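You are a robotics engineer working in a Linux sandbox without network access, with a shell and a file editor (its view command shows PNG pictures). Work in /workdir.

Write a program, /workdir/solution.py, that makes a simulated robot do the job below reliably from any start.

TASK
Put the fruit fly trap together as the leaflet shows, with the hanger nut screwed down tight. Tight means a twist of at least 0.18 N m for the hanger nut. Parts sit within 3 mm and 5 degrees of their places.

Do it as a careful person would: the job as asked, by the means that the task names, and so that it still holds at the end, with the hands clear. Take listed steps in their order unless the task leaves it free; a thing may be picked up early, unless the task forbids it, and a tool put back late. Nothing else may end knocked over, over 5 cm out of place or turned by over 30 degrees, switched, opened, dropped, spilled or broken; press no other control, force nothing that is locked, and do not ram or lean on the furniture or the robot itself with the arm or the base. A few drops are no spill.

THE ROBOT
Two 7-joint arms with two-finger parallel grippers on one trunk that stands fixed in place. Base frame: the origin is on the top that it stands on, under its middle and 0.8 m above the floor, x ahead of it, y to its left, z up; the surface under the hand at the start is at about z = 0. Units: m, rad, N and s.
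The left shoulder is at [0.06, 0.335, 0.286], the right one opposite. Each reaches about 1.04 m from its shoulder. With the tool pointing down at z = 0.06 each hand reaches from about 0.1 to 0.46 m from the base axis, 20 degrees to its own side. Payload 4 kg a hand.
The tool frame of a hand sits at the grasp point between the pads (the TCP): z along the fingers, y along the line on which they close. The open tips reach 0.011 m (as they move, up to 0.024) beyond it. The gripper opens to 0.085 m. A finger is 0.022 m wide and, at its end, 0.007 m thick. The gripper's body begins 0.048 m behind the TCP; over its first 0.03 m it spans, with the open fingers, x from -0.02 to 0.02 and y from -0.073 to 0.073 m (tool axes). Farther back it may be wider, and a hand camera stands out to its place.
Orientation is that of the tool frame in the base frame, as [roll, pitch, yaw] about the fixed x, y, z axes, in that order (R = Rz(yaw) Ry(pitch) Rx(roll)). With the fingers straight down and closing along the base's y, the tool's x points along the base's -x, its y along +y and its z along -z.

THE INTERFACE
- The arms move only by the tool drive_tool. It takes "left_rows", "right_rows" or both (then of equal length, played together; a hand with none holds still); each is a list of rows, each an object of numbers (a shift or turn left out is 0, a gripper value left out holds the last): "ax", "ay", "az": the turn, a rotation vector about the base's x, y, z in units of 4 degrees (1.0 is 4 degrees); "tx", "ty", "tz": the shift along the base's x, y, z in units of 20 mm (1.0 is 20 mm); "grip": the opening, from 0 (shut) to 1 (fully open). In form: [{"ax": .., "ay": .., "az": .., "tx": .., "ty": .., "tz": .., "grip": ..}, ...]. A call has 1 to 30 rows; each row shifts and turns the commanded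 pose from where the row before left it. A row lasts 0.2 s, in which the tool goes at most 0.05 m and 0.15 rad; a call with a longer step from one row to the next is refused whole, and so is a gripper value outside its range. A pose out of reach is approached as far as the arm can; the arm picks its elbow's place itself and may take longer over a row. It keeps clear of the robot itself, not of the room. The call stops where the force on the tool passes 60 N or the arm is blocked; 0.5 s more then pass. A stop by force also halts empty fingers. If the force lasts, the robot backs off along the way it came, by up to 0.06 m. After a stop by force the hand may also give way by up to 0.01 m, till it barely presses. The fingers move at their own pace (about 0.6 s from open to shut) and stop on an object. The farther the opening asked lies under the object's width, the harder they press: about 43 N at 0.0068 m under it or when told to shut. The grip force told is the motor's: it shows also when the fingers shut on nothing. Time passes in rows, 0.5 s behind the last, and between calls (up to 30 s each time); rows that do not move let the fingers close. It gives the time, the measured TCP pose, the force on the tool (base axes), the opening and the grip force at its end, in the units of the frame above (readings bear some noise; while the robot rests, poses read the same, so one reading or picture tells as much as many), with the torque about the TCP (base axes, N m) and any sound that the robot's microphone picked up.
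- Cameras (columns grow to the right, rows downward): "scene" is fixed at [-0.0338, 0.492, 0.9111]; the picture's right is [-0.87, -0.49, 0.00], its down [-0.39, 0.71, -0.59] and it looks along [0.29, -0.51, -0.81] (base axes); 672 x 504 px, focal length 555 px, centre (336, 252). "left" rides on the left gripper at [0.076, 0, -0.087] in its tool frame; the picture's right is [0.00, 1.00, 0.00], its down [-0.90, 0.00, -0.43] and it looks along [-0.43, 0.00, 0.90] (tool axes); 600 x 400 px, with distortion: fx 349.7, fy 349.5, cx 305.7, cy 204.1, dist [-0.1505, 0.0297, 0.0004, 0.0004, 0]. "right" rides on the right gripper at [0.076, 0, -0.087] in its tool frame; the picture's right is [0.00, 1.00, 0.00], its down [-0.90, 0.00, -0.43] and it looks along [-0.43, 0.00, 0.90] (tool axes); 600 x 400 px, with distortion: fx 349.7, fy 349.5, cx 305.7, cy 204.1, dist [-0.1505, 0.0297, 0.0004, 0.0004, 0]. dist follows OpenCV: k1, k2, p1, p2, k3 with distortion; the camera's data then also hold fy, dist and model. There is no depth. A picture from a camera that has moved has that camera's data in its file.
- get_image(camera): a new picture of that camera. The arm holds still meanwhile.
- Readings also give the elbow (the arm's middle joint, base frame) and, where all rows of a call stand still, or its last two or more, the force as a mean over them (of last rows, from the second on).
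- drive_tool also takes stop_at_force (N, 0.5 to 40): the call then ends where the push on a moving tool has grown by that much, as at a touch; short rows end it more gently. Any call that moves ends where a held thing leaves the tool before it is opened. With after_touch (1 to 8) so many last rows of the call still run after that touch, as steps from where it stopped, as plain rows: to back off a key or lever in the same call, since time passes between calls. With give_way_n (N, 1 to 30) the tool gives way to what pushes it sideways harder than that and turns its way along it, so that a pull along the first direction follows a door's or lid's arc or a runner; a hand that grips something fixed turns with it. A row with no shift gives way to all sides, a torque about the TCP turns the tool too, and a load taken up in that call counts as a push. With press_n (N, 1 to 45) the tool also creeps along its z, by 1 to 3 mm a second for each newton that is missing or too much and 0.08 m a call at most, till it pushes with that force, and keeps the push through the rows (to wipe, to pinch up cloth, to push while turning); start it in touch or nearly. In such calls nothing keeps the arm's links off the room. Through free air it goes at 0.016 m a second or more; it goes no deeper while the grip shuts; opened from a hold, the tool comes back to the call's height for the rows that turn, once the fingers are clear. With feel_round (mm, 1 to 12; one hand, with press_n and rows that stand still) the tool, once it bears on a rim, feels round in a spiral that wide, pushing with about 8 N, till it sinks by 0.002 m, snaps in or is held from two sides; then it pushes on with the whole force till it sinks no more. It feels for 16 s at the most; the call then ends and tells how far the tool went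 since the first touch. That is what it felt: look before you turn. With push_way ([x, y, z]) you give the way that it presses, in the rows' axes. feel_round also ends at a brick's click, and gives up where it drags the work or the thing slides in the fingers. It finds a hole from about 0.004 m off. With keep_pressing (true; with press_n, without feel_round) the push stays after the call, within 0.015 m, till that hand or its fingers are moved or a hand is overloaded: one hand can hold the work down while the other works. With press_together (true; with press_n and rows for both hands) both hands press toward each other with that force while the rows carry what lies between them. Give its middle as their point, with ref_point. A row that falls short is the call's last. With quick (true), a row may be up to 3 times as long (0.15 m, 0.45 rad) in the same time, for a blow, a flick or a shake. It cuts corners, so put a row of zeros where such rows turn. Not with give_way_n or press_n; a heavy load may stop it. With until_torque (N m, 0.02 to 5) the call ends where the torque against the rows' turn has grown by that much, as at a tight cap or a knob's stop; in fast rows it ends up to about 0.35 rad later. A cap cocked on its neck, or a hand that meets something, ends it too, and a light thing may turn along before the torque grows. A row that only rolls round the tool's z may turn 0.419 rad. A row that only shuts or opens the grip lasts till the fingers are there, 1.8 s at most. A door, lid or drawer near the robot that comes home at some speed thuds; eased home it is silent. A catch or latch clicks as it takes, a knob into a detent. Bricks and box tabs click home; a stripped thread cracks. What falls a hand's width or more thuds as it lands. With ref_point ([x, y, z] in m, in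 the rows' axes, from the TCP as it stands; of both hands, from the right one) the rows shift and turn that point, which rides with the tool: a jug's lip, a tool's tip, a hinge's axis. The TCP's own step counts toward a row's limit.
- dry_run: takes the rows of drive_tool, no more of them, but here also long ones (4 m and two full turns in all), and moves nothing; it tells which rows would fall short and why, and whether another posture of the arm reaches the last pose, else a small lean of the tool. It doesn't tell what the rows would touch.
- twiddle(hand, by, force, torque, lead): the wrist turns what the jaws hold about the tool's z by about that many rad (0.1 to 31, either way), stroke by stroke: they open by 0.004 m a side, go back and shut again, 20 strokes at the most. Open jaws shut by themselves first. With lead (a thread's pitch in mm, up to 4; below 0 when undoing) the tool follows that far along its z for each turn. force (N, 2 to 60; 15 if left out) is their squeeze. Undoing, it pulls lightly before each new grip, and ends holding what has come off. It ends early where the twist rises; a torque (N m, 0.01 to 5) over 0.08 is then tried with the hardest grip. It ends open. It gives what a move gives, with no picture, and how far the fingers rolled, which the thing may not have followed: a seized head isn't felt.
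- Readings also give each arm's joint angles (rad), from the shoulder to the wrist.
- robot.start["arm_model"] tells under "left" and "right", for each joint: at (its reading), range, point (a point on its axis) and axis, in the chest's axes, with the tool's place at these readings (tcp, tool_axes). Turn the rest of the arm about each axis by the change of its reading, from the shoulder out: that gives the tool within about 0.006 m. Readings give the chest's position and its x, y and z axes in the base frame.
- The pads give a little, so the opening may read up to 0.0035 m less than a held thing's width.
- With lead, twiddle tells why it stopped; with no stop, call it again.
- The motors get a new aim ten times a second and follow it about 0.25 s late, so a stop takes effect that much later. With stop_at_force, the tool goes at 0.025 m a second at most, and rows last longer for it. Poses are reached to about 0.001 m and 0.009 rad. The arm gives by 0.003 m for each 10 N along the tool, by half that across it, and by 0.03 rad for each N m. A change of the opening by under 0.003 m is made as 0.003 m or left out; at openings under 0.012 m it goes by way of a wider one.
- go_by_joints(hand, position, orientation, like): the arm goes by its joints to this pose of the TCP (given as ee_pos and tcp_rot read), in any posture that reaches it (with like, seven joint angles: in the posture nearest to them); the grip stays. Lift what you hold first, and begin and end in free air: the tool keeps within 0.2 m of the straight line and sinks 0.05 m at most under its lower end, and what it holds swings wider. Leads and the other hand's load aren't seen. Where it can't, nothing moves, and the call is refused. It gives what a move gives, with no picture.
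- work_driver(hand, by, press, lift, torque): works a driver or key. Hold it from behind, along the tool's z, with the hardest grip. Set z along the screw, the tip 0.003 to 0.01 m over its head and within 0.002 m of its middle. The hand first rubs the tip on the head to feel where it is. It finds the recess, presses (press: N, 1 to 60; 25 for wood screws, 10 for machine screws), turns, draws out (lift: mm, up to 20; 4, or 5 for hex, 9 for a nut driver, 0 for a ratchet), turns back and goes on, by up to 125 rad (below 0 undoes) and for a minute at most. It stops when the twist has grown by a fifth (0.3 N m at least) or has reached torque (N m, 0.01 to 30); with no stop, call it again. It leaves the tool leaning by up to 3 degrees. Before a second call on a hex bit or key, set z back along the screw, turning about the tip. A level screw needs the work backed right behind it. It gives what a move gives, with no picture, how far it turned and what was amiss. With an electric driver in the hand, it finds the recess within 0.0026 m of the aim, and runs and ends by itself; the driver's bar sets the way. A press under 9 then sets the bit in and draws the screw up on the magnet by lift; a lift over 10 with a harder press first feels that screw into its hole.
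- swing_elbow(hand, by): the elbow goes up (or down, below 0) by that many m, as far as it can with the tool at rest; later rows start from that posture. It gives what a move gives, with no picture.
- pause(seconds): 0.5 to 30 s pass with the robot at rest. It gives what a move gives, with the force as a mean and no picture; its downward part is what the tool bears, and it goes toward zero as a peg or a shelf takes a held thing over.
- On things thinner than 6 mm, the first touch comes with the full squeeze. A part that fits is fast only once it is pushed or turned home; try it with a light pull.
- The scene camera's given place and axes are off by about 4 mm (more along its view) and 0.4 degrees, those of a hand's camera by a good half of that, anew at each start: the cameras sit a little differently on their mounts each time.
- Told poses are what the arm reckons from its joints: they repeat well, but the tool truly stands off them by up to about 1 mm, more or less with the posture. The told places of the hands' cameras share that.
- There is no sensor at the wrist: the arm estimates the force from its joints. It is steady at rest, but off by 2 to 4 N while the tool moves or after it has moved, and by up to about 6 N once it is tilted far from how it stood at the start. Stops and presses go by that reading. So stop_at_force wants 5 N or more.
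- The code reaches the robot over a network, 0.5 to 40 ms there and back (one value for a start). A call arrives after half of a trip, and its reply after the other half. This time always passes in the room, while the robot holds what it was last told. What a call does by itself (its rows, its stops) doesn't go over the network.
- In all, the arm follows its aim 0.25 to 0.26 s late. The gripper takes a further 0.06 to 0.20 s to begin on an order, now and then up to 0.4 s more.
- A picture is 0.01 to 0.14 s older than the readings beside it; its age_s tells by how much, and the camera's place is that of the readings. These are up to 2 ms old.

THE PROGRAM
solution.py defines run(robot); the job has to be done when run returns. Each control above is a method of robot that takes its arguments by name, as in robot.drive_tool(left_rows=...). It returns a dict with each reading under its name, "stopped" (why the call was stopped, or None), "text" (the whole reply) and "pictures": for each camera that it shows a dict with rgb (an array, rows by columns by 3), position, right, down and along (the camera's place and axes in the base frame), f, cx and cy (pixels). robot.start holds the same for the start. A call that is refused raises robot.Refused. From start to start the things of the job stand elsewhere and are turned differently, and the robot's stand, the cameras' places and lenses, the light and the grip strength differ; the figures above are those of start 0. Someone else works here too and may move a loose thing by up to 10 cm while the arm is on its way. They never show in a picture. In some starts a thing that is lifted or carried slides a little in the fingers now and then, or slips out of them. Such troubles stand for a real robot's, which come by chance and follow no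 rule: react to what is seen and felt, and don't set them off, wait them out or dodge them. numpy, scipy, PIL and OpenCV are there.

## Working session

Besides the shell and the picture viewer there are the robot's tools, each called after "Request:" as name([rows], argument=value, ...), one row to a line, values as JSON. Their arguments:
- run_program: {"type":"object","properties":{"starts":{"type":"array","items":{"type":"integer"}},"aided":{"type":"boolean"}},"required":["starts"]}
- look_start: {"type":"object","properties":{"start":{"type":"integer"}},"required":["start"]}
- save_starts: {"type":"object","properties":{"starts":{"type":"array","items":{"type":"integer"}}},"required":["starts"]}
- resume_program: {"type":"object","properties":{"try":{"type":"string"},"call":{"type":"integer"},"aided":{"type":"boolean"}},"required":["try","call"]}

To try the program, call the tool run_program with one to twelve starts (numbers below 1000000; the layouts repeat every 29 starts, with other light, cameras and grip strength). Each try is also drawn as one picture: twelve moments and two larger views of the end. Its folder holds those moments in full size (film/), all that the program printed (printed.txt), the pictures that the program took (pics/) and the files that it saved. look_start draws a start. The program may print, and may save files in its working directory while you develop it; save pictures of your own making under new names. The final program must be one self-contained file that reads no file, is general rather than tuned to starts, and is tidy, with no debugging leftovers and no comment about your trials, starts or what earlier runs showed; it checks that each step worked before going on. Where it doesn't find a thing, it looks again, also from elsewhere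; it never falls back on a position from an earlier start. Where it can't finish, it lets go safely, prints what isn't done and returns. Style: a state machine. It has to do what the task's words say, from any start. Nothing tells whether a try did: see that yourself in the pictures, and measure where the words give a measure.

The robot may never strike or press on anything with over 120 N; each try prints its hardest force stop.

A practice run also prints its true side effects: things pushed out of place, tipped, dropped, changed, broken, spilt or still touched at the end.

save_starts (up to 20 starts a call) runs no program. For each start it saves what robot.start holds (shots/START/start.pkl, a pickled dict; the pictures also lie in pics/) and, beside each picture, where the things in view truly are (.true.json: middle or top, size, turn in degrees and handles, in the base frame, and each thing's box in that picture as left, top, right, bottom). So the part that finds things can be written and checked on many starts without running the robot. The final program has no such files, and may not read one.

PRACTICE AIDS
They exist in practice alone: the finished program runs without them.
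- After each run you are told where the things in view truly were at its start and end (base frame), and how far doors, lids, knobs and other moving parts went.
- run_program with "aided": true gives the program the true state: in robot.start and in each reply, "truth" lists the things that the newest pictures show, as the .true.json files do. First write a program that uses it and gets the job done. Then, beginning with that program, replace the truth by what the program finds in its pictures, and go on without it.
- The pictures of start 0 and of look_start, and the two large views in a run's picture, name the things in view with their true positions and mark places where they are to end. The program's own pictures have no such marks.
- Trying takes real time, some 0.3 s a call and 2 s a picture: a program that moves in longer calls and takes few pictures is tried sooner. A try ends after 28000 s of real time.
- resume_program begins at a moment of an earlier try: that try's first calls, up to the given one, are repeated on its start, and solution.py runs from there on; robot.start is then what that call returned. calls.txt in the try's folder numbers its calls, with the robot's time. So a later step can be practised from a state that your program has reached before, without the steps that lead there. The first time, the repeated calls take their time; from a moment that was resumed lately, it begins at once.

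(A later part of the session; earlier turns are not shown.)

```bash
cd /workdir && cat src/c_vision.py src/d_find.py
```

```text
# ---------------------------------------------------------------- seeing

# A finger as boxes: half thickness, from and to outward of its pad, from and to behind its tip.
FINGER_BOXES = np.array([(12, -0.5, 9.5, 45, -1.5), (12, 0, 16, 45, 10), (15, 0, 25, 62, 37), (12, 15, 38, 90, 45),
                         (12, 30, 58, 95, 52), (21, -1, 22, 95, 52)]) * MM


def told_camera(picture):
    return Pose(np.array(picture["position"]), np.column_stack([picture[k] for k in ("right", "down", "along")]))


class Sight:
    """What a hand's camera takes in from one place, with its own fingers in the way."""

    def __init__(self, picture, camera, hand, opening):
        self.picture, self.camera, self.hand, self.opening = picture, camera, hand, opening
        self.focal = np.array([picture["f"], picture.get("fy", picture["f"])])
        self.centre = np.array([picture["cx"], picture["cy"]]) - 0.5
        self.lens = np.array(picture.get("dist", np.zeros(5)), float)
        self.size = np.array(picture["rgb"].shape[1::-1])
        self.hidden = np.zeros(self.size[::-1], np.uint8)

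    def without(self, things):
        """The same sight, less the parts of the picture that these (shape, pose) pairs cover."""
        rest = copy.copy(self)
        rest.hidden = self.hidden.copy()
        for shape, pose in things:
            pixels = self.project(pose.place(shape.ring_points)).astype(np.int32)
            for section in np.unique(shape.ring_section[shape.ring_material != MATERIALS.index("clear")]):
                hull = cv2.convexHull(pixels[shape.ring_section == section])
                cv2.fillConvexPoly(rest.hidden, hull, 1)
                cv2.polylines(rest.hidden, [hull], True, 1, 8)
        return rest

    def project(self, points):
        seen = (points - self.camera.p) @ self.camera.R
        x, y = np.moveaxis(seen[..., :2] / np.maximum(seen[..., 2:], 0.01), -1, 0)
        k1, k2, p1, p2, k3 = self.lens
        r2 = np.minimum(x * x + y * y, 2.0)
        gain = 1 + r2 * (k1 + r2 * (k2 + r2 * k3))
        bent = [x * gain + 2 * p1 * x * y + p2 * (r2 + 2 * x * x), y * gain + p1 * (r2 + 2 * y * y) + 2 * p2 * x * y]
        return np.stack(bent, -1) * self.focal + self.centre

    def shows(self, points):
        """Which points lie in the picture and not behind a finger."""
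        pixels = self.project(points)
        seen = ((pixels > 4) & (pixels < self.size - 5)).all(-1) & (sample(self.hidden, pixels) == 0)
        eye, ends = (self.camera.p - self.hand.p) @ self.hand.R, (points - self.hand.p) @ self.hand.R
        half, tip = self.opening / 2, fingertip(self.opening)
        for side in (-1, 1):
            for thick, inner, outer, back, front in FINGER_BOXES:
                box = np.array([(-thick, side * (half + inner), tip - back), (thick, side * (half + outer), tip - front)])
                with np.errstate(divide="ignore", invalid="ignore"):
                    a, b = ((corner - eye) / (ends - eye) for corner in box)
                seen &= np.minimum(a, b).max(-1) > np.minimum(np.maximum(a, b).min(-1), 1.05)
        return seen

    def edges_of(self, shape, pose):
        """The shape's visible edge points, their normals in the picture and the tints across them."""
        outline = shape.outline((self.camera.p - pose.p) @ pose.R)
        points = pose.place(outline.points)
        seen = self.shows(points)
        along = unit(self.project(points + 1e-4 * outline.tangents @ pose.R.T) - self.project(points))
        return outline.points[seen], (along[:, ::-1] * (-1, 1))[seen], outline.tints[seen]


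class View(Sight):
    """A sight with its picture."""

    def __init__(self, picture, camera, hand, opening):
        super().__init__(picture, camera, hand, opening)
        rgb = picture["rgb"].astype(np.float32)
        cast = np.median((rgb[::4, ::4] + 1) / (rgb[::4, ::4].mean(2, keepdims=True) + 1), axis=(0, 1))
        self.smooth = cv2.GaussianBlur(rgb / np.clip(cast, 0.9, 1.1), (0, 0), 0.7)
        self.lifted = 20 * np.sqrt(self.smooth + 5)

    def contrast(self, pixels, normals, tints, reach):
        """The expected kind of colour step across each edge point, in grey levels."""
        a, b = (sample(self.lifted, pixels + s * reach * normals) for s in (-1, 1))
        step = b - a
        plain = 0.6 * np.linalg.norm(step, axis=-1)
        return np.where(tints.any(-1), np.maximum((step * tints).sum(-1), 0), plain)


def sample(image, pixels):
    grid = pixels.reshape(-1, pixels.shape[-2], 2).astype(np.float32)
    values = cv2.remap(image, grid, None, cv2.INTER_LINEAR, borderMode=cv2.BORDER_REPLICATE)
    return values.reshape(pixels.shape[:-1] + image.shape[2:])


def strength(contrast):
    return contrast ** 2 / (contrast ** 2 + 7.0 ** 2)


def nearest_edges(view, pixels, normals, tints, spread):
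    """Along each normal, the distance to the likeliest edge and that edge's strength."""
    offsets = np.arange(-2.5 * spread - 1, 2.5 * spread + 1.01, 0.5)
    line = pixels[:, None] + offsets[:, None] * normals[:, None]
    sideways = (normals[:, ::-1] * (-1, 1))[:, None]
    profile = sum(view.contrast(line + s * sideways, normals[:, None], tints[:, None], 0.9) for s in (-1, 0, 1)) / 3
    before, here, after = profile[:, :-2], profile[:, 1:-1], profile[:, 2:]
    merit = np.sqrt(here) * ((here >= before) & (here > after)) * np.exp(-0.5 * (offsets[1:-1] / spread) ** 2)
    best = np.arange(len(pixels)), merit.argmax(1)
    fraction = 0.25 * (before - after)[best] / np.minimum((before - 2 * here + after)[best], -1e-6)
    return offsets[1:-1][best[1]] + np.clip(fraction, -0.25, 0.25), strength(here[best]) * (merit[best] > 0)


# support: the share of the outline that has an edge under it.  evidence: also grows with the
# outline's length.  mount: how the camera sits off its told place, where that was left free.
Fit = namedtuple("Fit", "pose support evidence mount", defaults=(None,))
NOTHING = Fit(None, 0.0, -np.inf)


def fit(views, shape, pose, slack, frame=np.eye(3), spreads=(4, 3, 2, 1.5, 1, 1)):
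    """Moves the pose till the outline lies on the pictures' edges.

    slack gives how far it may be off: three shifts (m) and three turns (degrees) in `frame`,
    and after them, to calibrate the camera, the same for its mount.
    """
    scale = np.reshape(slack, (-1, 2, 3)) * [[1], [math.pi / 180]]
    count, pivot = scale.size, pose.at(shape.height / 2)

    def moved(change):
        (shift, spin), *mount = scale * change.reshape(scale.shape)
        spin = turn(frame @ spin)
        return (Pose(pivot + frame @ shift + spin @ (pose.p - pivot), spin @ pose.R),
                *(Pose(shift, turn(spin)) for shift, spin in mount))

    def apparent(view, poses, mounts=None):
        return poses if mounts is None else view.camera @ (view.camera @ mounts).inverse() @ poses

    change = np.zeros(count)
    for spread in spreads:
        found = []
        trials = [stacked(poses) for poses in zip(*map(moved, change + 0.01 * np.eye(count + 1, count, -1)))]
        for view in views:
            poses = apparent(view, *trials)
            points, normals, tints = view.edges_of(shape, poses.pick(0))
            if len(points):
                pixels = view.project(poses.place(points))
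                slopes = ((pixels[1:] - pixels[0]) * normals).sum(-1).T / 0.01
                found.append(np.column_stack([*nearest_edges(view, pixels[0], normals, tints, spread),
                                              np.where(tints.any(1), 1.0, 0.5), slopes]))
        if sum(map(len, found)) < 15:
            return NOTHING._replace(pose=pose)
        found = np.vstack(found)
        (offsets, strengths, worth), slopes = found[:, :3].T, found[:, 3:]
        step = np.zeros(count)
        for _ in range(4):
            agree = strengths * worth / (1 + ((offsets - slopes @ step) / (0.6 * spread)) ** 2) ** 2
            weighted = slopes.T * agree * 300 * len(views) / worth.sum() / spread
            step = np.linalg.solve(weighted @ slopes + np.eye(count), weighted @ offsets - change)
        change += step
    backed = strengths * np.exp(-0.5 * (offsets - slopes @ step) ** 2)
    best, *mount = moved(change)
    return Fit(best, np.average(backed, weights=worth), worth @ (backed - 0.3), *mount)


# ---------------------------------------------------------------- finding

CELL = 0.0015


def shift_grid(across, step, axes=np.eye(3)[:2]):
    line = np.arange(-math.ceil(across / step), math.ceil(across / step) + 1) * step
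    return np.stack(np.meshgrid(line, line), -1).reshape(-1, 2) @ axes


def scan(views, shape, pose, across, axes=np.eye(3)[:2]):
    """The best of the places near this pose, the turn left as it is."""
    pixel = min(np.linalg.norm(pose.p - view.camera.p) / view.focal[0] for view in views)
    shifts, supports = shift_grid(across, 2.2 * pixel, axes), []
    for view in views:
        points, normals, tints = view.edges_of(shape, pose)
        if len(points) >= 15:
            thinned = slice(None, None, len(points) // 200 + 1)
            pixels = view.project(pose.place(points[thinned]) + shifts[:, None])
            contrast = view.contrast(pixels, normals[thinned], tints[thinned], 1.5)
            supports.append(np.average(strength(contrast / 2), 1, np.where(tints[thinned].any(1), 1.0, 0.5)))
    if not supports:
        return NOTHING._replace(pose=pose)
    support = np.mean(supports, 0)
    return Fit(pose.shifted(shifts[support.argmax()]), support.max(), 0.0)


def ring_kernel(inner, outer):
    reach = math.ceil(outer / CELL)
    x, y = np.mgrid[-reach:reach + 1, -reach:reach + 1] * CELL
    ring = (np.hypot(x, y) >= inner) & (np.hypot(x, y) <= outer)
    return (ring / ring.sum()).astype(np.float32), np.arctan2(y, x).astype(np.float32)


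def cue_map(rgb, seen, cue):
    """How much each cell of a picture from straight above looks like the middle of a part."""
    grey = rgb.mean(2)
    if cue.kind == "rings":
        dx, dy = (cv2.Sobel(grey, cv2.CV_32F, *order, scale=0.25) for order in ((0, 1), (1, 0)))
        edge, way = strength(np.hypot(dx, dy)) * seen, 2 * np.arctan2(dy, dx)
        ring, bearing = ring_kernel(cue.inner, cue.outer)
        return 2 * sum(cv2.filter2D(edge * wave(way), -1, ring * wave(2 * bearing)) for wave in (np.cos, np.sin))
    if cue.kind == "dark":
        level = np.log(grey + 10)
        disc = (ring_kernel(0, 1.5 * cue.outer)[0] > 0).astype(np.uint8)
        likely = np.clip(cv2.morphologyEx(level, cv2.MORPH_BLACKHAT, disc) / 0.7, 0, 1.3)
    else:
        chroma = rgb - grey[..., None]
        hue = unit(chroma) @ unit(np.array(TINTS[cue.kind]) - np.mean(TINTS[cue.kind]))
        likely = np.clip((hue - 0.75) / 0.15, 0, 1) * np.clip(np.linalg.norm(chroma, axis=2) / (grey + 30) / 0.12 - 0.5, 0, 1)
    return cv2.GaussianBlur((likely * seen).astype(np.float32), (0, 0), 0.5 * cue.outer / CELL)


def likely_places(views, cue, bench, low, high):
    """A few places between these corners where the cue is strongest."""
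    xs, ys = (np.arange(a - 0.04, b + 0.04, CELL) for a, b in zip(low, high))
    cells = np.stack(np.meshgrid(xs, ys, [BOARD_TOP + cue.level], indexing="ij"), -1)[:, :, 0]
    seen = [cv2.resize(view.shows(cells[::3, ::3]).astype(np.float32), cells.shape[1::-1]) for view in views]
    heat = sum(cue_map(sample(view.smooth, view.project(cells)), mask, cue) for view, mask in zip(views, seen))
    heat /= np.maximum(cv2.GaussianBlur(sum(seen), (0, 0), 0.5 * cue.outer / CELL), 1)
    peaks = (heat == cv2.dilate(heat, np.ones((15, 15)))) & (heat > 0.2)
    peaks &= ((cells[..., :2] > low) & (cells[..., :2] < high)).all(-1)
    peaks[peaks] = bench.may_hold(cells[peaks])
    order = np.argsort(-heat[peaks])[:4]
    return cells[peaks][order[heat[peaks][order] > 0.5 * heat[peaks].max(initial=0)]]


def resting(shape, axes, xy, level):
    """The pose in which a shape with these axes rests on the level, its middle over xy."""
    middle = axes[:, 2] * shape.height / 2
    return Pose(np.r_[xy[:2] - middle[:2], level - (shape.ring_points @ axes[2]).min()], axes)


def resting_axes(part):
    """The ways in which a part may lie about."""
    for tilt in part.tilts:
        ends = 180 if part.two_ended and tilt == 90 else 360
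        for bearing in range(0, ends, 15 if tilt == 90 else 45) if tilt % 180 else (0,):
            for spin in range(0, 180, 60 if tilt else 30) if part.shape.eye else (0,):
                yield euler("ZYZ", bearing, tilt, spin)


def measure(views, part, pose, bench):
    """Fits a part freely, and again on its foot or flank where it may well rest like that."""
    spin = 20 if part.shape.eye else 0.01
    tilt = 8 if len(part.tilts) > 1 else 0.3
    free = fit(views, part.shape, pose, (0.004, 0.004, 0.004, tilt, tilt, spin), pose.R)
    middle, now = free.pose.at(part.shape.height / 2), free.pose.tilt()
    rest = 90 * round(now / 90)
    if abs(rest - now) > 20:
        return free
    hinge = unit(np.cross(UP, free.pose.R[:, 2]))
    rested = resting(part.shape, turn(hinge * math.radians(rest - now)) @ free.pose.R, middle, bench.level(middle))
    if rest == 90:
        frame = np.column_stack([rested.R[:, 2], np.cross(UP, rested.R[:, 2]), UP])
        flat = fit(views, part.shape, rested, (0.004, 0.004, 0.0003, spin, 0.1, 8), frame)
    else:
        flat = fit(views, part.shape, rested, (0.004, 0.004, 0.0003, 0.01, 0.01, spin))
    return flat if flat.support > 0.8 * free.support else free


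def examine(views, part, place, bench):
    """The best account of the part at about this place, however it may lie."""
    views = [view for view in views if view.shows(place + shift_grid(part.shape.radius, 0.005)).mean() > 0.4]
    if not views:
        return NOTHING
    tried, ray = [], place - np.mean([view.camera.p for view in views], 0)
    for axes in resting_axes(part):
        pose = resting(part.shape, axes, place, bench.level(place))
        slip = ray * (pose.at(part.cue.level)[2] - place[2]) / ray[2]
        tried.append(scan(views, part.shape, pose.shifted(slip * (1, 1, 0)), 0.014))
    chosen = [tried[0]] + sorted(tried[1:], key=lambda found: -found.support)[:6]
    fits = [measure(views, part, found.pose, bench) for found in chosen]
    best = max(fits, key=lambda found: found.support * (1.1 if found.pose.tilt() % 90 < 1 or found.pose.tilt() % 90 > 89 else 1))
    share = max(view.shows(best.pose.place(part.shape.ring_points)).mean() for view in views)
    return best._replace(support=best.support * min(share / 0.7, 1) * (1 if len(views) > 1 else 0.85))


def search(views, part, bench, low, high):
    """The best account of the part anywhere between these corners."""
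    fits = (examine(views, part, place, bench) for place in likely_places(views, part.cue, bench, low, high))
    return max(fits, key=lambda found: found.support, default=NOTHING)


def on_the_rod(views, part, trap):
    """The best account of the part on its seat or stuck above it, the seat given the benefit of the doubt."""
    spins = range(0, 180, 30) if part.shape.eye else (0,)
    slack = (0.002, 0.002, 0.003, 2, 2, 15 if part.shape.eye else 0.01)
    fits = [fit(views, part.shape, Pose(trap.at(part.seat + lift), euler("z", spin)), slack)
            for lift in (0, 0.006, 0.012) for spin in spins]
    return max(fits, key=lambda found: found.support * (1.15 if abs(found.pose.p - trap.at(part.seat))[2] < 0.003 else 1))


def board_middle(views, guess):
    """Where the board's outline, dark against the bench, fits best near this guess."""
    middle, shifts = np.r_[guess[:2], BOARD_TOP], np.arange(-0.11, 0.11, 0.002)
    for axis in (0, 1):
        across, along = np.eye(3)[axis], np.eye(3)[1 - axis]
        lines = middle + np.linspace(-0.9, 0.9, 40)[:, None] * BOARD_HALF[1 - axis] * along + shifts[:, None, None] * across
        score = np.zeros(len(shifts))
        for view in views:
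            for side in (-1, 1):
                inner, outer = (lines + side * (BOARD_HALF[axis] + gap) * across for gap in (-0.004, 0.004))
                dark, light = (np.log(sample(view.smooth, view.project(line)).mean(-1) + 10) for line in (inner, outer))
                score += (np.clip(light - dark, 0, 0.4) * view.shows(inner) * view.shows(outer)).sum(1)
        middle += across * np.average(shifts, weights=score >= 0.9 * score.max())
    return middle[:2]
```

Request:
run_program(starts=[0,2,3,6,7,8,14,18,27,1], aided=true)

```text
start 0: the program ran to its end; ended at 819 s after 435 calls; force stops 0; side effects: none; picture: runs/027_start0/film.png
truly, at the start (base frame, m): strainer disc middle [0.285, -0.245, 0.027], turned -90.0 degrees; lure holder middle [0.33, -0.338, 0.025], turned -90.0 degrees; lure ring middle [0.155, -0.291, 0.015], turned -73.0 degrees; trap sleeve middle [0.285, 0.133, 0.049], turned -90.0 degrees; entry plate middle [0.239, -0.124, 0.031], turned 140.0 degrees; rain shield middle [0.295, 0.268, 0.033], turned -90.0 degrees; hanger nut middle [0.309, 0.364, 0.029], turned 81.0 degrees; trap leaflet middle [0.483, 0.224, 0.167], turned -91.0 degrees; trap leaflet stand middle [0.478, 0.225, 0.017], turned -90.0 degrees; pouch top middle [0.519, -0.107, 0.127]; measuring spoon middle [0.51, 0.056, 0.004], turned -25.0 degrees; mycorrhizae pouch middle [0.459, -0.072, 0.054], turned -121.0 degrees; trap base middle [0.285, 0.005, 0.094], turned -90.0 degrees; sack top middle [0.704, -0.245, 0.332]; trap work board middle [0.285, 0.005, 0.008], turned -90.0 degrees; potting scoop middle [0.335, -0.47, 0.021], turned -28.0 degrees
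truly, at the end (base frame, m): strainer disc middle [0.293, 0.0, 0.043], turned 109.0 degrees; lure holder middle [0.293, 0.0, 0.065], turned -74.0 degrees; trap sleeve middle [0.294, -0.001, 0.079], turned -119.0 degrees; rain shield middle [0.293, -0.001, 0.143], turned -120.0 degrees; hanger nut middle [0.293, -0.001, 0.18], turned 126.0 degrees; grow bag rim middle [0.129, 0.586, 0.193]; small spray bottle middle [0.27, -0.935, 0.112], turned 110.0 degrees; ball of twine middle [0.29, -0.78, 0.035], turned -90.0 degrees; plant label middle [0.27, -0.615, 0.001], turned -75.0 degrees
strainer disc: in place
lure holder: in place
lure ring: in place
sleeve: in place
entry plate: in place
rain shield: in place
hanger nut: in place
The trap is together and the hanger nut is tight.

start 2: the program ran to its end; ended at 767 s after 411 calls; force stops 0; side effects: none; picture: runs/027_start2/film.png
truly, at the start (base frame, m): strainer disc middle [0.285, -0.195, 0.027], turned -90.0 degrees; lure holder middle [0.33, -0.288, 0.025], turned -90.0 degrees; lure ring middle [0.157, -0.225, 0.015], turned 86.0 degrees; trap sleeve middle [0.323, 0.195, 0.049], turned -87.0 degrees; entry plate middle [0.285, -0.075, 0.031], turned -90.0 degrees; rain shield middle [0.295, 0.318, 0.033], turned -90.0 degrees; hanger nut middle [0.192, 0.471, 0.014], turned 97.0 degrees; pouch top middle [0.519, -0.057, 0.127]; trap leaflet middle [0.483, 0.274, 0.167], turned -91.0 degrees; sack top middle [0.704, -0.195, 0.332]; mycorrhizae pouch middle [0.459, -0.022, 0.054], turned -121.0 degrees; worm castings sack middle [0.643, -0.171, 0.106], turned -125.0 degrees; trap leaflet stand middle [0.478, 0.275, 0.017], turned -90.0 degrees; trap base middle [0.285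, 0.055, 0.094], turned -90.0 degrees; measuring spoon middle [0.51, 0.106, 0.004], turned -25.0 degrees; trap work board middle [0.285, 0.055, 0.008], turned -90.0 degrees
truly, at the end (base frame, m): strainer disc middle [0.288, 0.057, 0.043], turned 115.0 degrees; lure holder middle [0.289, 0.056, 0.065], turned 126.0 degrees; trap sleeve middle [0.289, 0.057, 0.079], turned -89.0 degrees; rain shield middle [0.288, 0.057, 0.143], turned -65.0 degrees; hanger nut middle [0.192, 0.471, 0.014], turned 97.0 degrees; grow bag rim middle [0.129, 0.636, 0.193]; open grow bag middle [0.129, 0.636, 0.077], turned -90.0 degrees; small spray bottle middle [0.27, -0.885, 0.112], turned 110.0 degrees; ball of twine middle [0.29, -0.73, 0.035], turned -90.0 degrees
strainer disc: in place
lure holder: in place
lure ring: in place
sleeve: in place
entry plate: in place
rain shield, grasp: the right arm was stopped: stopped in row 3 (right hand): the held thing left the tool; the commanded pose is now the measured one
rain shield: in place
hanger nut, approach: no pose of either hand will do
hanger nut, locate: the hanger nut is not to be seen
hanger nut, inspect: it is not on the trap
hanger nut, approach: no pose of either hand will do
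hanger nut, approach: no pose of either hand will do
hanger nut, approach: no pose of either hand will do
hanger nut, approach: no pose of either hand will do
hanger nut, locate: the hanger nut is not to be seen
hanger nut, inspect: it is not on the trap
Not done: hanger nut.

start 3: the program ran to its end; ended at 771 s after 402 calls; force stops 0; side effects: none; picture: runs/027_start3/film.png
truly, at the start (base frame, m): strainer disc middle [0.19, -0.207, 0.027], turned -127.0 degrees; lure holder middle [0.28, -0.288, 0.025], turned -90.0 degrees; lure ring middle [0.143, -0.067, 0.031], turned -136.0 degrees; trap sleeve middle [0.235, 0.183, 0.049], turned -90.0 degrees; entry plate middle [0.235, -0.075, 0.031], turned -90.0 degrees; rain shield middle [0.245, 0.318, 0.033], turned -90.0 degrees; hanger nut middle [0.158, 0.198, 0.029], turned 64.0 degrees; sack top middle [0.654, -0.195, 0.332]; pouch top middle [0.469, -0.057, 0.127]; trap leaflet middle [0.433, 0.274, 0.167], turned -91.0 degrees; mycorrhizae pouch middle [0.409, -0.022, 0.054], turned -121.0 degrees; worm castings sack middle [0.593, -0.171, 0.106], turned -125.0 degrees; trap base middle [0.235, 0.055, 0.094], turned -90.0 degrees; measuring spoon middle [0.46, 0.106, 0.004], turned -25.0 degrees; trap work board middle [0.235, 0.055, 0.008], turned -90.0 degrees; trap leaflet stand middle [0.428, 0.275, 0.017], turned -90.0 degrees
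truly, at the end (base frame, m): strainer disc middle [0.239, 0.05, 0.043], turned -149.0 degrees; lure holder middle [0.239, 0.05, 0.065], turned 143.0 degrees; lure ring middle [0.24, 0.05, 0.074], turned -171.0 degrees; trap sleeve middle [0.239, 0.05, 0.079], turned -96.0 degrees; entry plate middle [0.239, 0.051, 0.123], turned -98.0 degrees; rain shield middle [0.239, 0.051, 0.143], turned -97.0 degrees; hanger nut middle [0.239, 0.051, 0.18], turned 173.0 degrees; grow bag rim middle [0.079, 0.636, 0.193]; open grow bag middle [0.079, 0.636, 0.077], turned -90.0 degrees; small spray bottle middle [0.22, -0.885, 0.112], turned 110.0 degrees; ball of twine middle [0.24, -0.73, 0.035], turned -90.0 degrees; plant label middle [0.22, -0.565, 0.001], turned -75.0 degrees
strainer disc: in place
lure holder: in place
lure ring: in place
sleeve: in place
entry plate: in place
rain shield: in place
hanger nut: in place
The trap is together and the hanger nut is tight.

start 6: the program ran to its end; ended at 820 s after 504 calls; force stops 2, the hardest at 84 N; side effects: none; picture: runs/027_start6/film.png
truly, at the start (base frame, m): strainer disc middle [0.235, -0.245, 0.027], turned -90.0 degrees; lure holder middle [0.28, -0.338, 0.025], turned -90.0 degrees; lure ring middle [0.157, -0.319, 0.031], turned 25.0 degrees; trap sleeve middle [0.254, 0.147, 0.049], turned -2.0 degrees; entry plate middle [0.235, -0.125, 0.031], turned -90.0 degrees; rain shield middle [0.245, 0.268, 0.033], turned -90.0 degrees; hanger nut middle [0.288, 0.38, 0.029], turned 101.0 degrees; sack top middle [0.654, -0.245, 0.332]; pouch top middle [0.469, -0.107, 0.127]; worm castings sack middle [0.593, -0.221, 0.106], turned -125.0 degrees; trap leaflet middle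 [0.433, 0.224, 0.167], turned -91.0 degrees; mycorrhizae pouch middle [0.409, -0.072, 0.054], turned -121.0 degrees; trap base middle [0.235, 0.005, 0.094], turned -90.0 degrees; trap leaflet stand middle [0.428, 0.225, 0.017], turned -90.0 degrees; potting scoop middle [0.285, -0.47, 0.021], turned -28.0 degrees; trap work board middle [0.235, 0.005, 0.008], turned -90.0 degrees
truly, at the end (base frame, m): strainer disc middle [0.229, 0.163, 0.043], turned 138.0 degrees; lure holder middle [0.228, 0.163, 0.065], turned -58.0 degrees; trap sleeve middle [0.229, 0.163, 0.079], turned -29.0 degrees; rain shield middle [0.23, 0.163, 0.143], turned -116.0 degrees; hanger nut middle [0.185, 0.233, 0.029], turned 85.0 degrees; grow bag rim middle [0.079, 0.586, 0.193]; open grow bag middle [0.079, 0.586, 0.077], turned -90.0 degrees; small spray bottle middle [0.22, -0.935, 0.112], turned 110.0 degrees; ball of twine middle [0.24, -0.78, 0.035], turned -90.0 degrees; plant label middle [0.22, -0.615, 0.001], turned -75.0 degrees
strainer disc: in place
lure holder: in place
lure ring: in place
sleeve: in place
entry plate: in place
rain shield: in place
hanger nut, set_down: the right arm was stopped: stopped in row 5 (right hand): the held thing left the tool; the commanded pose is now the measured one
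hanger nut, approach: no pose of either hand will do
hanger nut, thread: its hole does not find the rod
hanger nut, align: the trap is not to be seen
hanger nut, set_down: the right arm was stopped: stopped in row 4 (right hand): the force on the tool passed its limit at 84 N (the readings are from after the stop); the commanded pose is now the measured one
hanger nut, align: the trap is not to be seen
hanger nut, set_down: the right arm was stopped: stopped in row 4 (right hand): the force on the tool passed its limit at 74 N (the readings are from after the stop); the commanded pose is now the measured one
hanger nut, align: the trap is not to be seen
hanger nut, set_down: the right arm fell short of its goal
Not done: hanger nut.

start 7: the program ran to its end; ended at 895 s after 478 calls; force stops 0; side effects: none; picture: runs/027_start7/film.png
truly, at the start (base frame, m): strainer disc middle [0.285, -0.195, 0.027], turned -90.0 degrees; lure holder middle [0.181, -0.306, 0.021], turned -95.0 degrees; lure ring middle [0.243, -0.288, 0.031], turned -90.0 degrees; trap sleeve middle [0.295, 0.193, 0.049], turned -4.0 degrees; entry plate middle [0.285, -0.075, 0.031], turned -90.0 degrees; rain shield middle [0.295, 0.318, 0.033], turned -90.0 degrees; trap leaflet middle [0.483, 0.274, 0.167], turned -91.0 degrees; sack top middle [0.704, -0.195, 0.332]; pouch top middle [0.519, -0.057, 0.127]; worm castings sack middle [0.643, -0.171, 0.106], turned -125.0 degrees; mycorrhizae pouch middle [0.459, -0.022, 0.054], turned -121.0 degrees; trap leaflet stand middle [0.478, 0.275, 0.017], turned -90.0 degrees; trap base middle [0.285, 0.055, 0.094], turned -90.0 degrees; potting scoop middle [0.335, -0.42, 0.021], turned -28.0 degrees; trap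 work board middle [0.285, 0.055, 0.008], turned -90.0 degrees; measuring jug middle [0.5, -0.61, 0.073], turned -130.0 degrees
truly, at the end (base frame, m): strainer disc middle [0.296, 0.05, 0.043], turned 96.0 degrees; trap sleeve middle [0.296, 0.05, 0.079], turned -22.0 degrees; rain shield middle [0.296, 0.05, 0.143], turned -108.0 degrees; hanger nut middle [0.296, 0.05, 0.18], turned 122.0 degrees; grow bag rim middle [0.129, 0.636, 0.193]; open grow bag middle [0.129, 0.636, 0.077], turned -90.0 degrees; small spray bottle middle [0.27, -0.885, 0.112], turned 110.0 degrees; ball of twine middle [0.29, -0.73, 0.035], turned -90.0 degrees
strainer disc: in place
lure holder, approach: the left arm fell short of its goal
lure holder, approach: the left arm fell short of its goal
lure holder, grasp: it is not between the fingers
lure holder: in place
lure ring: in place
sleeve: in place
entry plate: in place
rain shield: in place
hanger nut: in place
The trap is together and the hanger nut is tight.

start 8: the program ran to its end; ended at 1033 s after 558 calls; force stops 0; side effects: none; picture: runs/027_start8/film.png
truly, at the start (base frame, m): strainer disc middle [0.285, -0.195, 0.027], turned -90.0 degrees; lure holder middle [0.259, -0.286, 0.025], turned -149.0 degrees; lure ring middle [0.15, -0.28, 0.015], turned -88.0 degrees; trap sleeve middle [0.285, 0.183, 0.049], turned -90.0 degrees; entry plate middle [0.221, -0.076, 0.031], turned 28.0 degrees; rain shield middle [0.21, 0.307, 0.033], turned -172.0 degrees; hanger nut middle [0.345, 0.32, 0.029], turned 25.0 degrees; sack top middle [0.704, -0.195, 0.332]; pouch top middle [0.519, -0.057, 0.127]; trap leaflet middle [0.483, 0.274, 0.167], turned -91.0 degrees; worm castings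 sack middle [0.643, -0.171, 0.106], turned -125.0 degrees; mycorrhizae pouch middle [0.459, -0.022, 0.054], turned -121.0 degrees; trap base middle [0.285, 0.055, 0.094], turned -90.0 degrees; potting scoop middle [0.335, -0.42, 0.021], turned -28.0 degrees; trap work board middle [0.285, 0.055, 0.008], turned -90.0 degrees; measuring jug middle [0.5, -0.61, 0.073], turned -130.0 degrees
truly, at the end (base frame, m): strainer disc middle [0.286, 0.054, 0.043], turned 112.0 degrees; trap sleeve middle [0.287, 0.054, 0.079], turned -86.0 degrees; rain shield middle [0.286, 0.055, 0.143], turned -166.0 degrees; hanger nut middle [0.286, 0.055, 0.18], turned 170.0 degrees; grow bag rim middle [0.129, 0.636, 0.193]; open grow bag middle [0.129, 0.636, 0.077], turned -90.0 degrees; small spray bottle middle [0.27, -0.885, 0.112], turned 110.0 degrees; ball of twine middle [0.29, -0.73, 0.035], turned -90.0 degrees
strainer disc, grasp: it is not between the fingers
strainer disc: in place
lure holder: in place
lure ring, align: the right arm was stopped: stopped in row 4 (right hand): the held thing left the tool; the commanded pose is now the measured one
lure ring, inspect: it sits 3.3 mm and 3 degrees off its seat
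lure ring, align: the right arm was stopped: stopped in row 5 (right hand): the held thing left the tool; the commanded pose is now the measured one
lure ring, locate: the lure ring is not to be seen
lure ring: in place
sleeve: in place
entry plate: in place
rain shield: in place
hanger nut, grasp: the fingers met something on the way down
hanger nut: in place
The trap is together and the hanger nut is tight.

start 14: the program ran to its end; ended at 617 s after 311 calls; force stops 0; side effects: none; picture: runs/027_start14/film.png
truly, at the start (base frame, m): strainer disc middle [0.285, -0.195, 0.027], turned -90.0 degrees; lure holder middle [0.33, -0.288, 0.025], turned -90.0 degrees; lure ring middle [0.158, -0.268, 0.015], turned -90.0 degrees; trap sleeve middle [0.285, 0.183, 0.049], turned -90.0 degrees; entry plate middle [0.278, -0.082, 0.031], turned -73.0 degrees; rain shield middle [0.295, 0.318, 0.033], turned -90.0 degrees; hanger nut middle [0.267, 0.423, 0.029], turned 133.0 degrees; pouch top middle [0.519, -0.057, 0.127]; trap leaflet middle [0.483, 0.274, 0.167], turned -91.0 degrees; mycorrhizae pouch middle [0.459, -0.022, 0.054], turned -121.0 degrees; sack top middle [0.704, -0.195, 0.332]; worm castings sack middle [0.643, -0.171, 0.106], turned -125.0 degrees; measuring spoon middle [0.51, 0.106, 0.004], turned -25.0 degrees; trap leaflet stand middle [0.478, 0.275, 0.017], turned -90.0 degrees; trap base middle [0.285, 0.055, 0.094], turned -90.0 degrees; trap work board middle [0.285, 0.055, 0.008], turned -90.0 degrees
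truly, at the end (base frame, m): strainer disc middle [0.284, 0.053, 0.043], turned 113.0 degrees; lure holder middle [0.285, 0.054, 0.065], turned 130.0 degrees; lure ring middle [0.094, -0.278, 0.016], turned 56.0 degrees; trap sleeve middle [0.285, 0.183, 0.049], turned -90.0 degrees; entry plate middle [0.278, -0.082, 0.031], turned -73.0 degrees; rain shield middle [0.295, 0.318, 0.033], turned -90.0 degrees; hanger nut middle [0.267, 0.423, 0.029], turned 133.0 degrees; grow bag rim middle [0.129, 0.636, 0.193]; open grow bag middle [0.129, 0.636, 0.077], turned -90.0 degrees; small spray bottle middle [0.27, -0.885, 0.112], turned 110.0 degrees
strainer disc: in place
lure holder: in place
lure ring, align: it has left the fingers
lure ring, approach: no pose of either hand will do
lure ring, approach: the right arm fell short of its goal
lure ring, locate: the lure ring is not to be seen
lure ring, inspect: it is not on the trap
lure ring, approach: it is not where it was seen
lure ring, locate: the lure ring is not to be seen
lure ring, inspect: it is not on the trap
lure ring, approach: no pose of either hand will do
Not done: lure ring, sleeve, entry plate, rain shield, hanger nut.

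start 18: the program ran to its end; ended at 863 s after 436 calls; force stops 0; side effects: none; picture: runs/027_start18/film.png
truly, at the start (base frame, m): strainer disc middle [0.235, -0.195, 0.027], turned -90.0 degrees; lure ring middle [0.221, -0.278, 0.031], turned 154.0 degrees; trap sleeve middle [0.16, 0.165, 0.049], turned 179.0 degrees; entry plate middle [0.235, -0.075, 0.031], turned -90.0 degrees; rain shield middle [0.245, 0.318, 0.033], turned -90.0 degrees; hanger nut middle [0.149, 0.413, 0.029], turned -152.0 degrees; sack top middle [0.654, -0.195, 0.332]; worm castings sack middle [0.593, -0.171, 0.106], turned -125.0 degrees; pouch top middle [0.469, -0.057, 0.127]; trap leaflet middle [0.433, 0.274, 0.167], turned -91.0 degrees; mycorrhizae pouch middle [0.409, -0.022, 0.054], turned -121.0 degrees; measuring spoon middle [0.46, 0.106, 0.004], turned -25.0 degrees; trap leaflet stand middle [0.428, 0.275, 0.017], turned -90.0 degrees; trap base middle [0.235, 0.055, 0.094], turned -90.0 degrees; part-used water bottle middle [0.802, -0.04, 0.163], turned -122.0 degrees; trap work board middle [0.235, 0.055, 0.008], turned -90.0 degrees
truly, at the end (base frame, m): lure holder middle [0.236, 0.051, 0.065], turned -137.0 degrees; trap sleeve middle [0.237, 0.051, 0.079], turned 164.0 degrees; rain shield middle [0.237, 0.051, 0.143], turned -87.0 degrees; hanger nut middle [0.151, 0.41, 0.029], turned -61.0 degrees; grow bag rim middle [0.079, 0.636, 0.193]; open grow bag middle [0.079, 0.636, 0.077], turned -90.0 degrees; small spray bottle middle [0.22, -0.885, 0.112], turned 110.0 degrees; ball of twine middle [0.24, -0.73, 0.035], turned -90.0 degrees; plant label middle [0.22, -0.565, 0.001], turned -75.0 degrees
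strainer disc: in place
lure holder, approach: the left arm fell short of its goal
lure holder: in place
lure ring, inspect: it sits 3.1 mm and 5 degrees off its seat
lure ring: in place
sleeve: in place
entry plate: in place
rain shield: in place
hanger nut, approach: no pose of either hand will do
hanger nut, approach: no pose of either hand will do
hanger nut, approach: no pose of either hand will do
hanger nut, approach: no pose of either hand will do
hanger nut, approach: no pose of either hand will do
hanger nut, approach: no pose of either hand will do
hanger nut, approach: no pose of either hand will do
hanger nut, approach: no pose of either hand will do
hanger nut, approach: no pose of either hand will do
Not done: hanger nut.

start 27: the program ran to its end; ended at 863 s after 437 calls; force stops 0; side effects: none; picture: runs/027_start27/film.png
truly, at the start (base frame, m): strainer disc middle [0.282, -0.209, 0.027], turned 8.0 degrees; lure holder middle [0.18, -0.275, 0.02], turned -49.0 degrees; lure ring middle [0.191, -0.108, 0.031], turned -130.0 degrees; trap sleeve middle [0.285, 0.183, 0.049], turned -90.0 degrees; entry plate middle [0.285, -0.075, 0.031], turned -90.0 degrees; rain shield middle [0.271, 0.37, 0.033], turned 152.0 degrees; hanger nut middle [0.202, 0.25, 0.029], turned -95.0 degrees; trap leaflet middle [0.483, 0.274, 0.167], turned -91.0 degrees; pouch top middle [0.519, -0.057, 0.127]; sack top middle [0.704, -0.195, 0.332]; mycorrhizae pouch middle [0.459, -0.022, 0.054], turned -121.0 degrees; measuring spoon middle [0.51, 0.106, 0.004], turned -25.0 degrees; trap leaflet stand middle [0.478, 0.275, 0.017], turned -90.0 degrees; trap base middle [0.285, 0.055, 0.094], turned -90.0 degrees; trap work board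 middle [0.285, 0.055, 0.008], turned -90.0 degrees; worm castings sack middle [0.643, -0.171, 0.106], turned -125.0 degrees
truly, at the end (base frame, m): strainer disc middle [0.296, 0.053, 0.043], turned -156.0 degrees; trap sleeve middle [0.295, 0.053, 0.079], turned -103.0 degrees; rain shield middle [0.295, 0.053, 0.143], turned -146.0 degrees; hanger nut middle [0.295, 0.053, 0.18], turned 158.0 degrees; grow bag rim middle [0.129, 0.636, 0.193]; open grow bag middle [0.129, 0.636, 0.077], turned -90.0 degrees; small spray bottle middle [0.27, -0.885, 0.112], turned 110.0 degrees; ball of twine middle [0.29, -0.73, 0.035], turned -90.0 degrees
truly, parts that move: small spray bottle trigger turns from 0 (shut) to 20 (open) degrees: -0 at the start, -0 to -0 on the way, -0 at the end
strainer disc: in place
lure holder: in place
lure ring: in place
sleeve: in place
entry plate: in place
rain shield: in place
hanger nut: in place
The trap is together and the hanger nut is tight.

start 1: the program ran to its end; ended at 795 s after 402 calls; force stops 0; side effects: none; picture: runs/027_start1/film.png
truly, at the start (base frame, m): strainer disc middle [0.231, -0.203, 0.027], turned 24.0 degrees; lure holder middle [0.33, -0.288, 0.025], turned -90.0 degrees; lure ring middle [0.206, -0.29, 0.031], turned 121.0 degrees; trap sleeve middle [0.285, 0.183, 0.049], turned -90.0 degrees; entry plate middle [0.285, -0.075, 0.031], turned -90.0 degrees; rain shield middle [0.295, 0.318, 0.033], turned -90.0 degrees; sack top middle [0.704, -0.195, 0.332]; trap leaflet middle [0.483, 0.274, 0.167], turned -91.0 degrees; pouch top middle [0.519, -0.057, 0.127]; mycorrhizae pouch middle [0.459, -0.022, 0.054], turned -121.0 degrees; worm castings sack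 middle [0.643, -0.171, 0.106], turned -125.0 degrees; trap leaflet stand middle [0.478, 0.275, 0.017], turned -90.0 degrees; trap base middle [0.285, 0.055, 0.094], turned -90.0 degrees; trap work board middle [0.285, 0.055, 0.008], turned -90.0 degrees; potting scoop middle [0.335, -0.42, 0.021], turned -28.0 degrees; bottle cap middle [0.833, 0.13, 0.321], turned -87.0 degrees
truly, at the end (base frame, m): strainer disc middle [0.291, 0.051, 0.043], turned -132.0 degrees; trap sleeve middle [0.29, 0.051, 0.079], turned -112.0 degrees; rain shield middle [0.292, 0.05, 0.143], turned -111.0 degrees; hanger nut middle [0.291, 0.051, 0.18], turned 45.0 degrees; grow bag rim middle [0.129, 0.636, 0.193]; open grow bag middle [0.129, 0.636, 0.077], turned -90.0 degrees; small spray bottle middle [0.27, -0.885, 0.112], turned 110.0 degrees; ball of twine middle [0.29, -0.73, 0.035], turned -90.0 degrees
strainer disc, grasp: it is not between the fingers
strainer disc: in place
lure holder: in place
lure ring: in place
sleeve: in place
entry plate: in place
rain shield: in place
hanger nut: in place
The trap is together and the hanger nut is tight.
```

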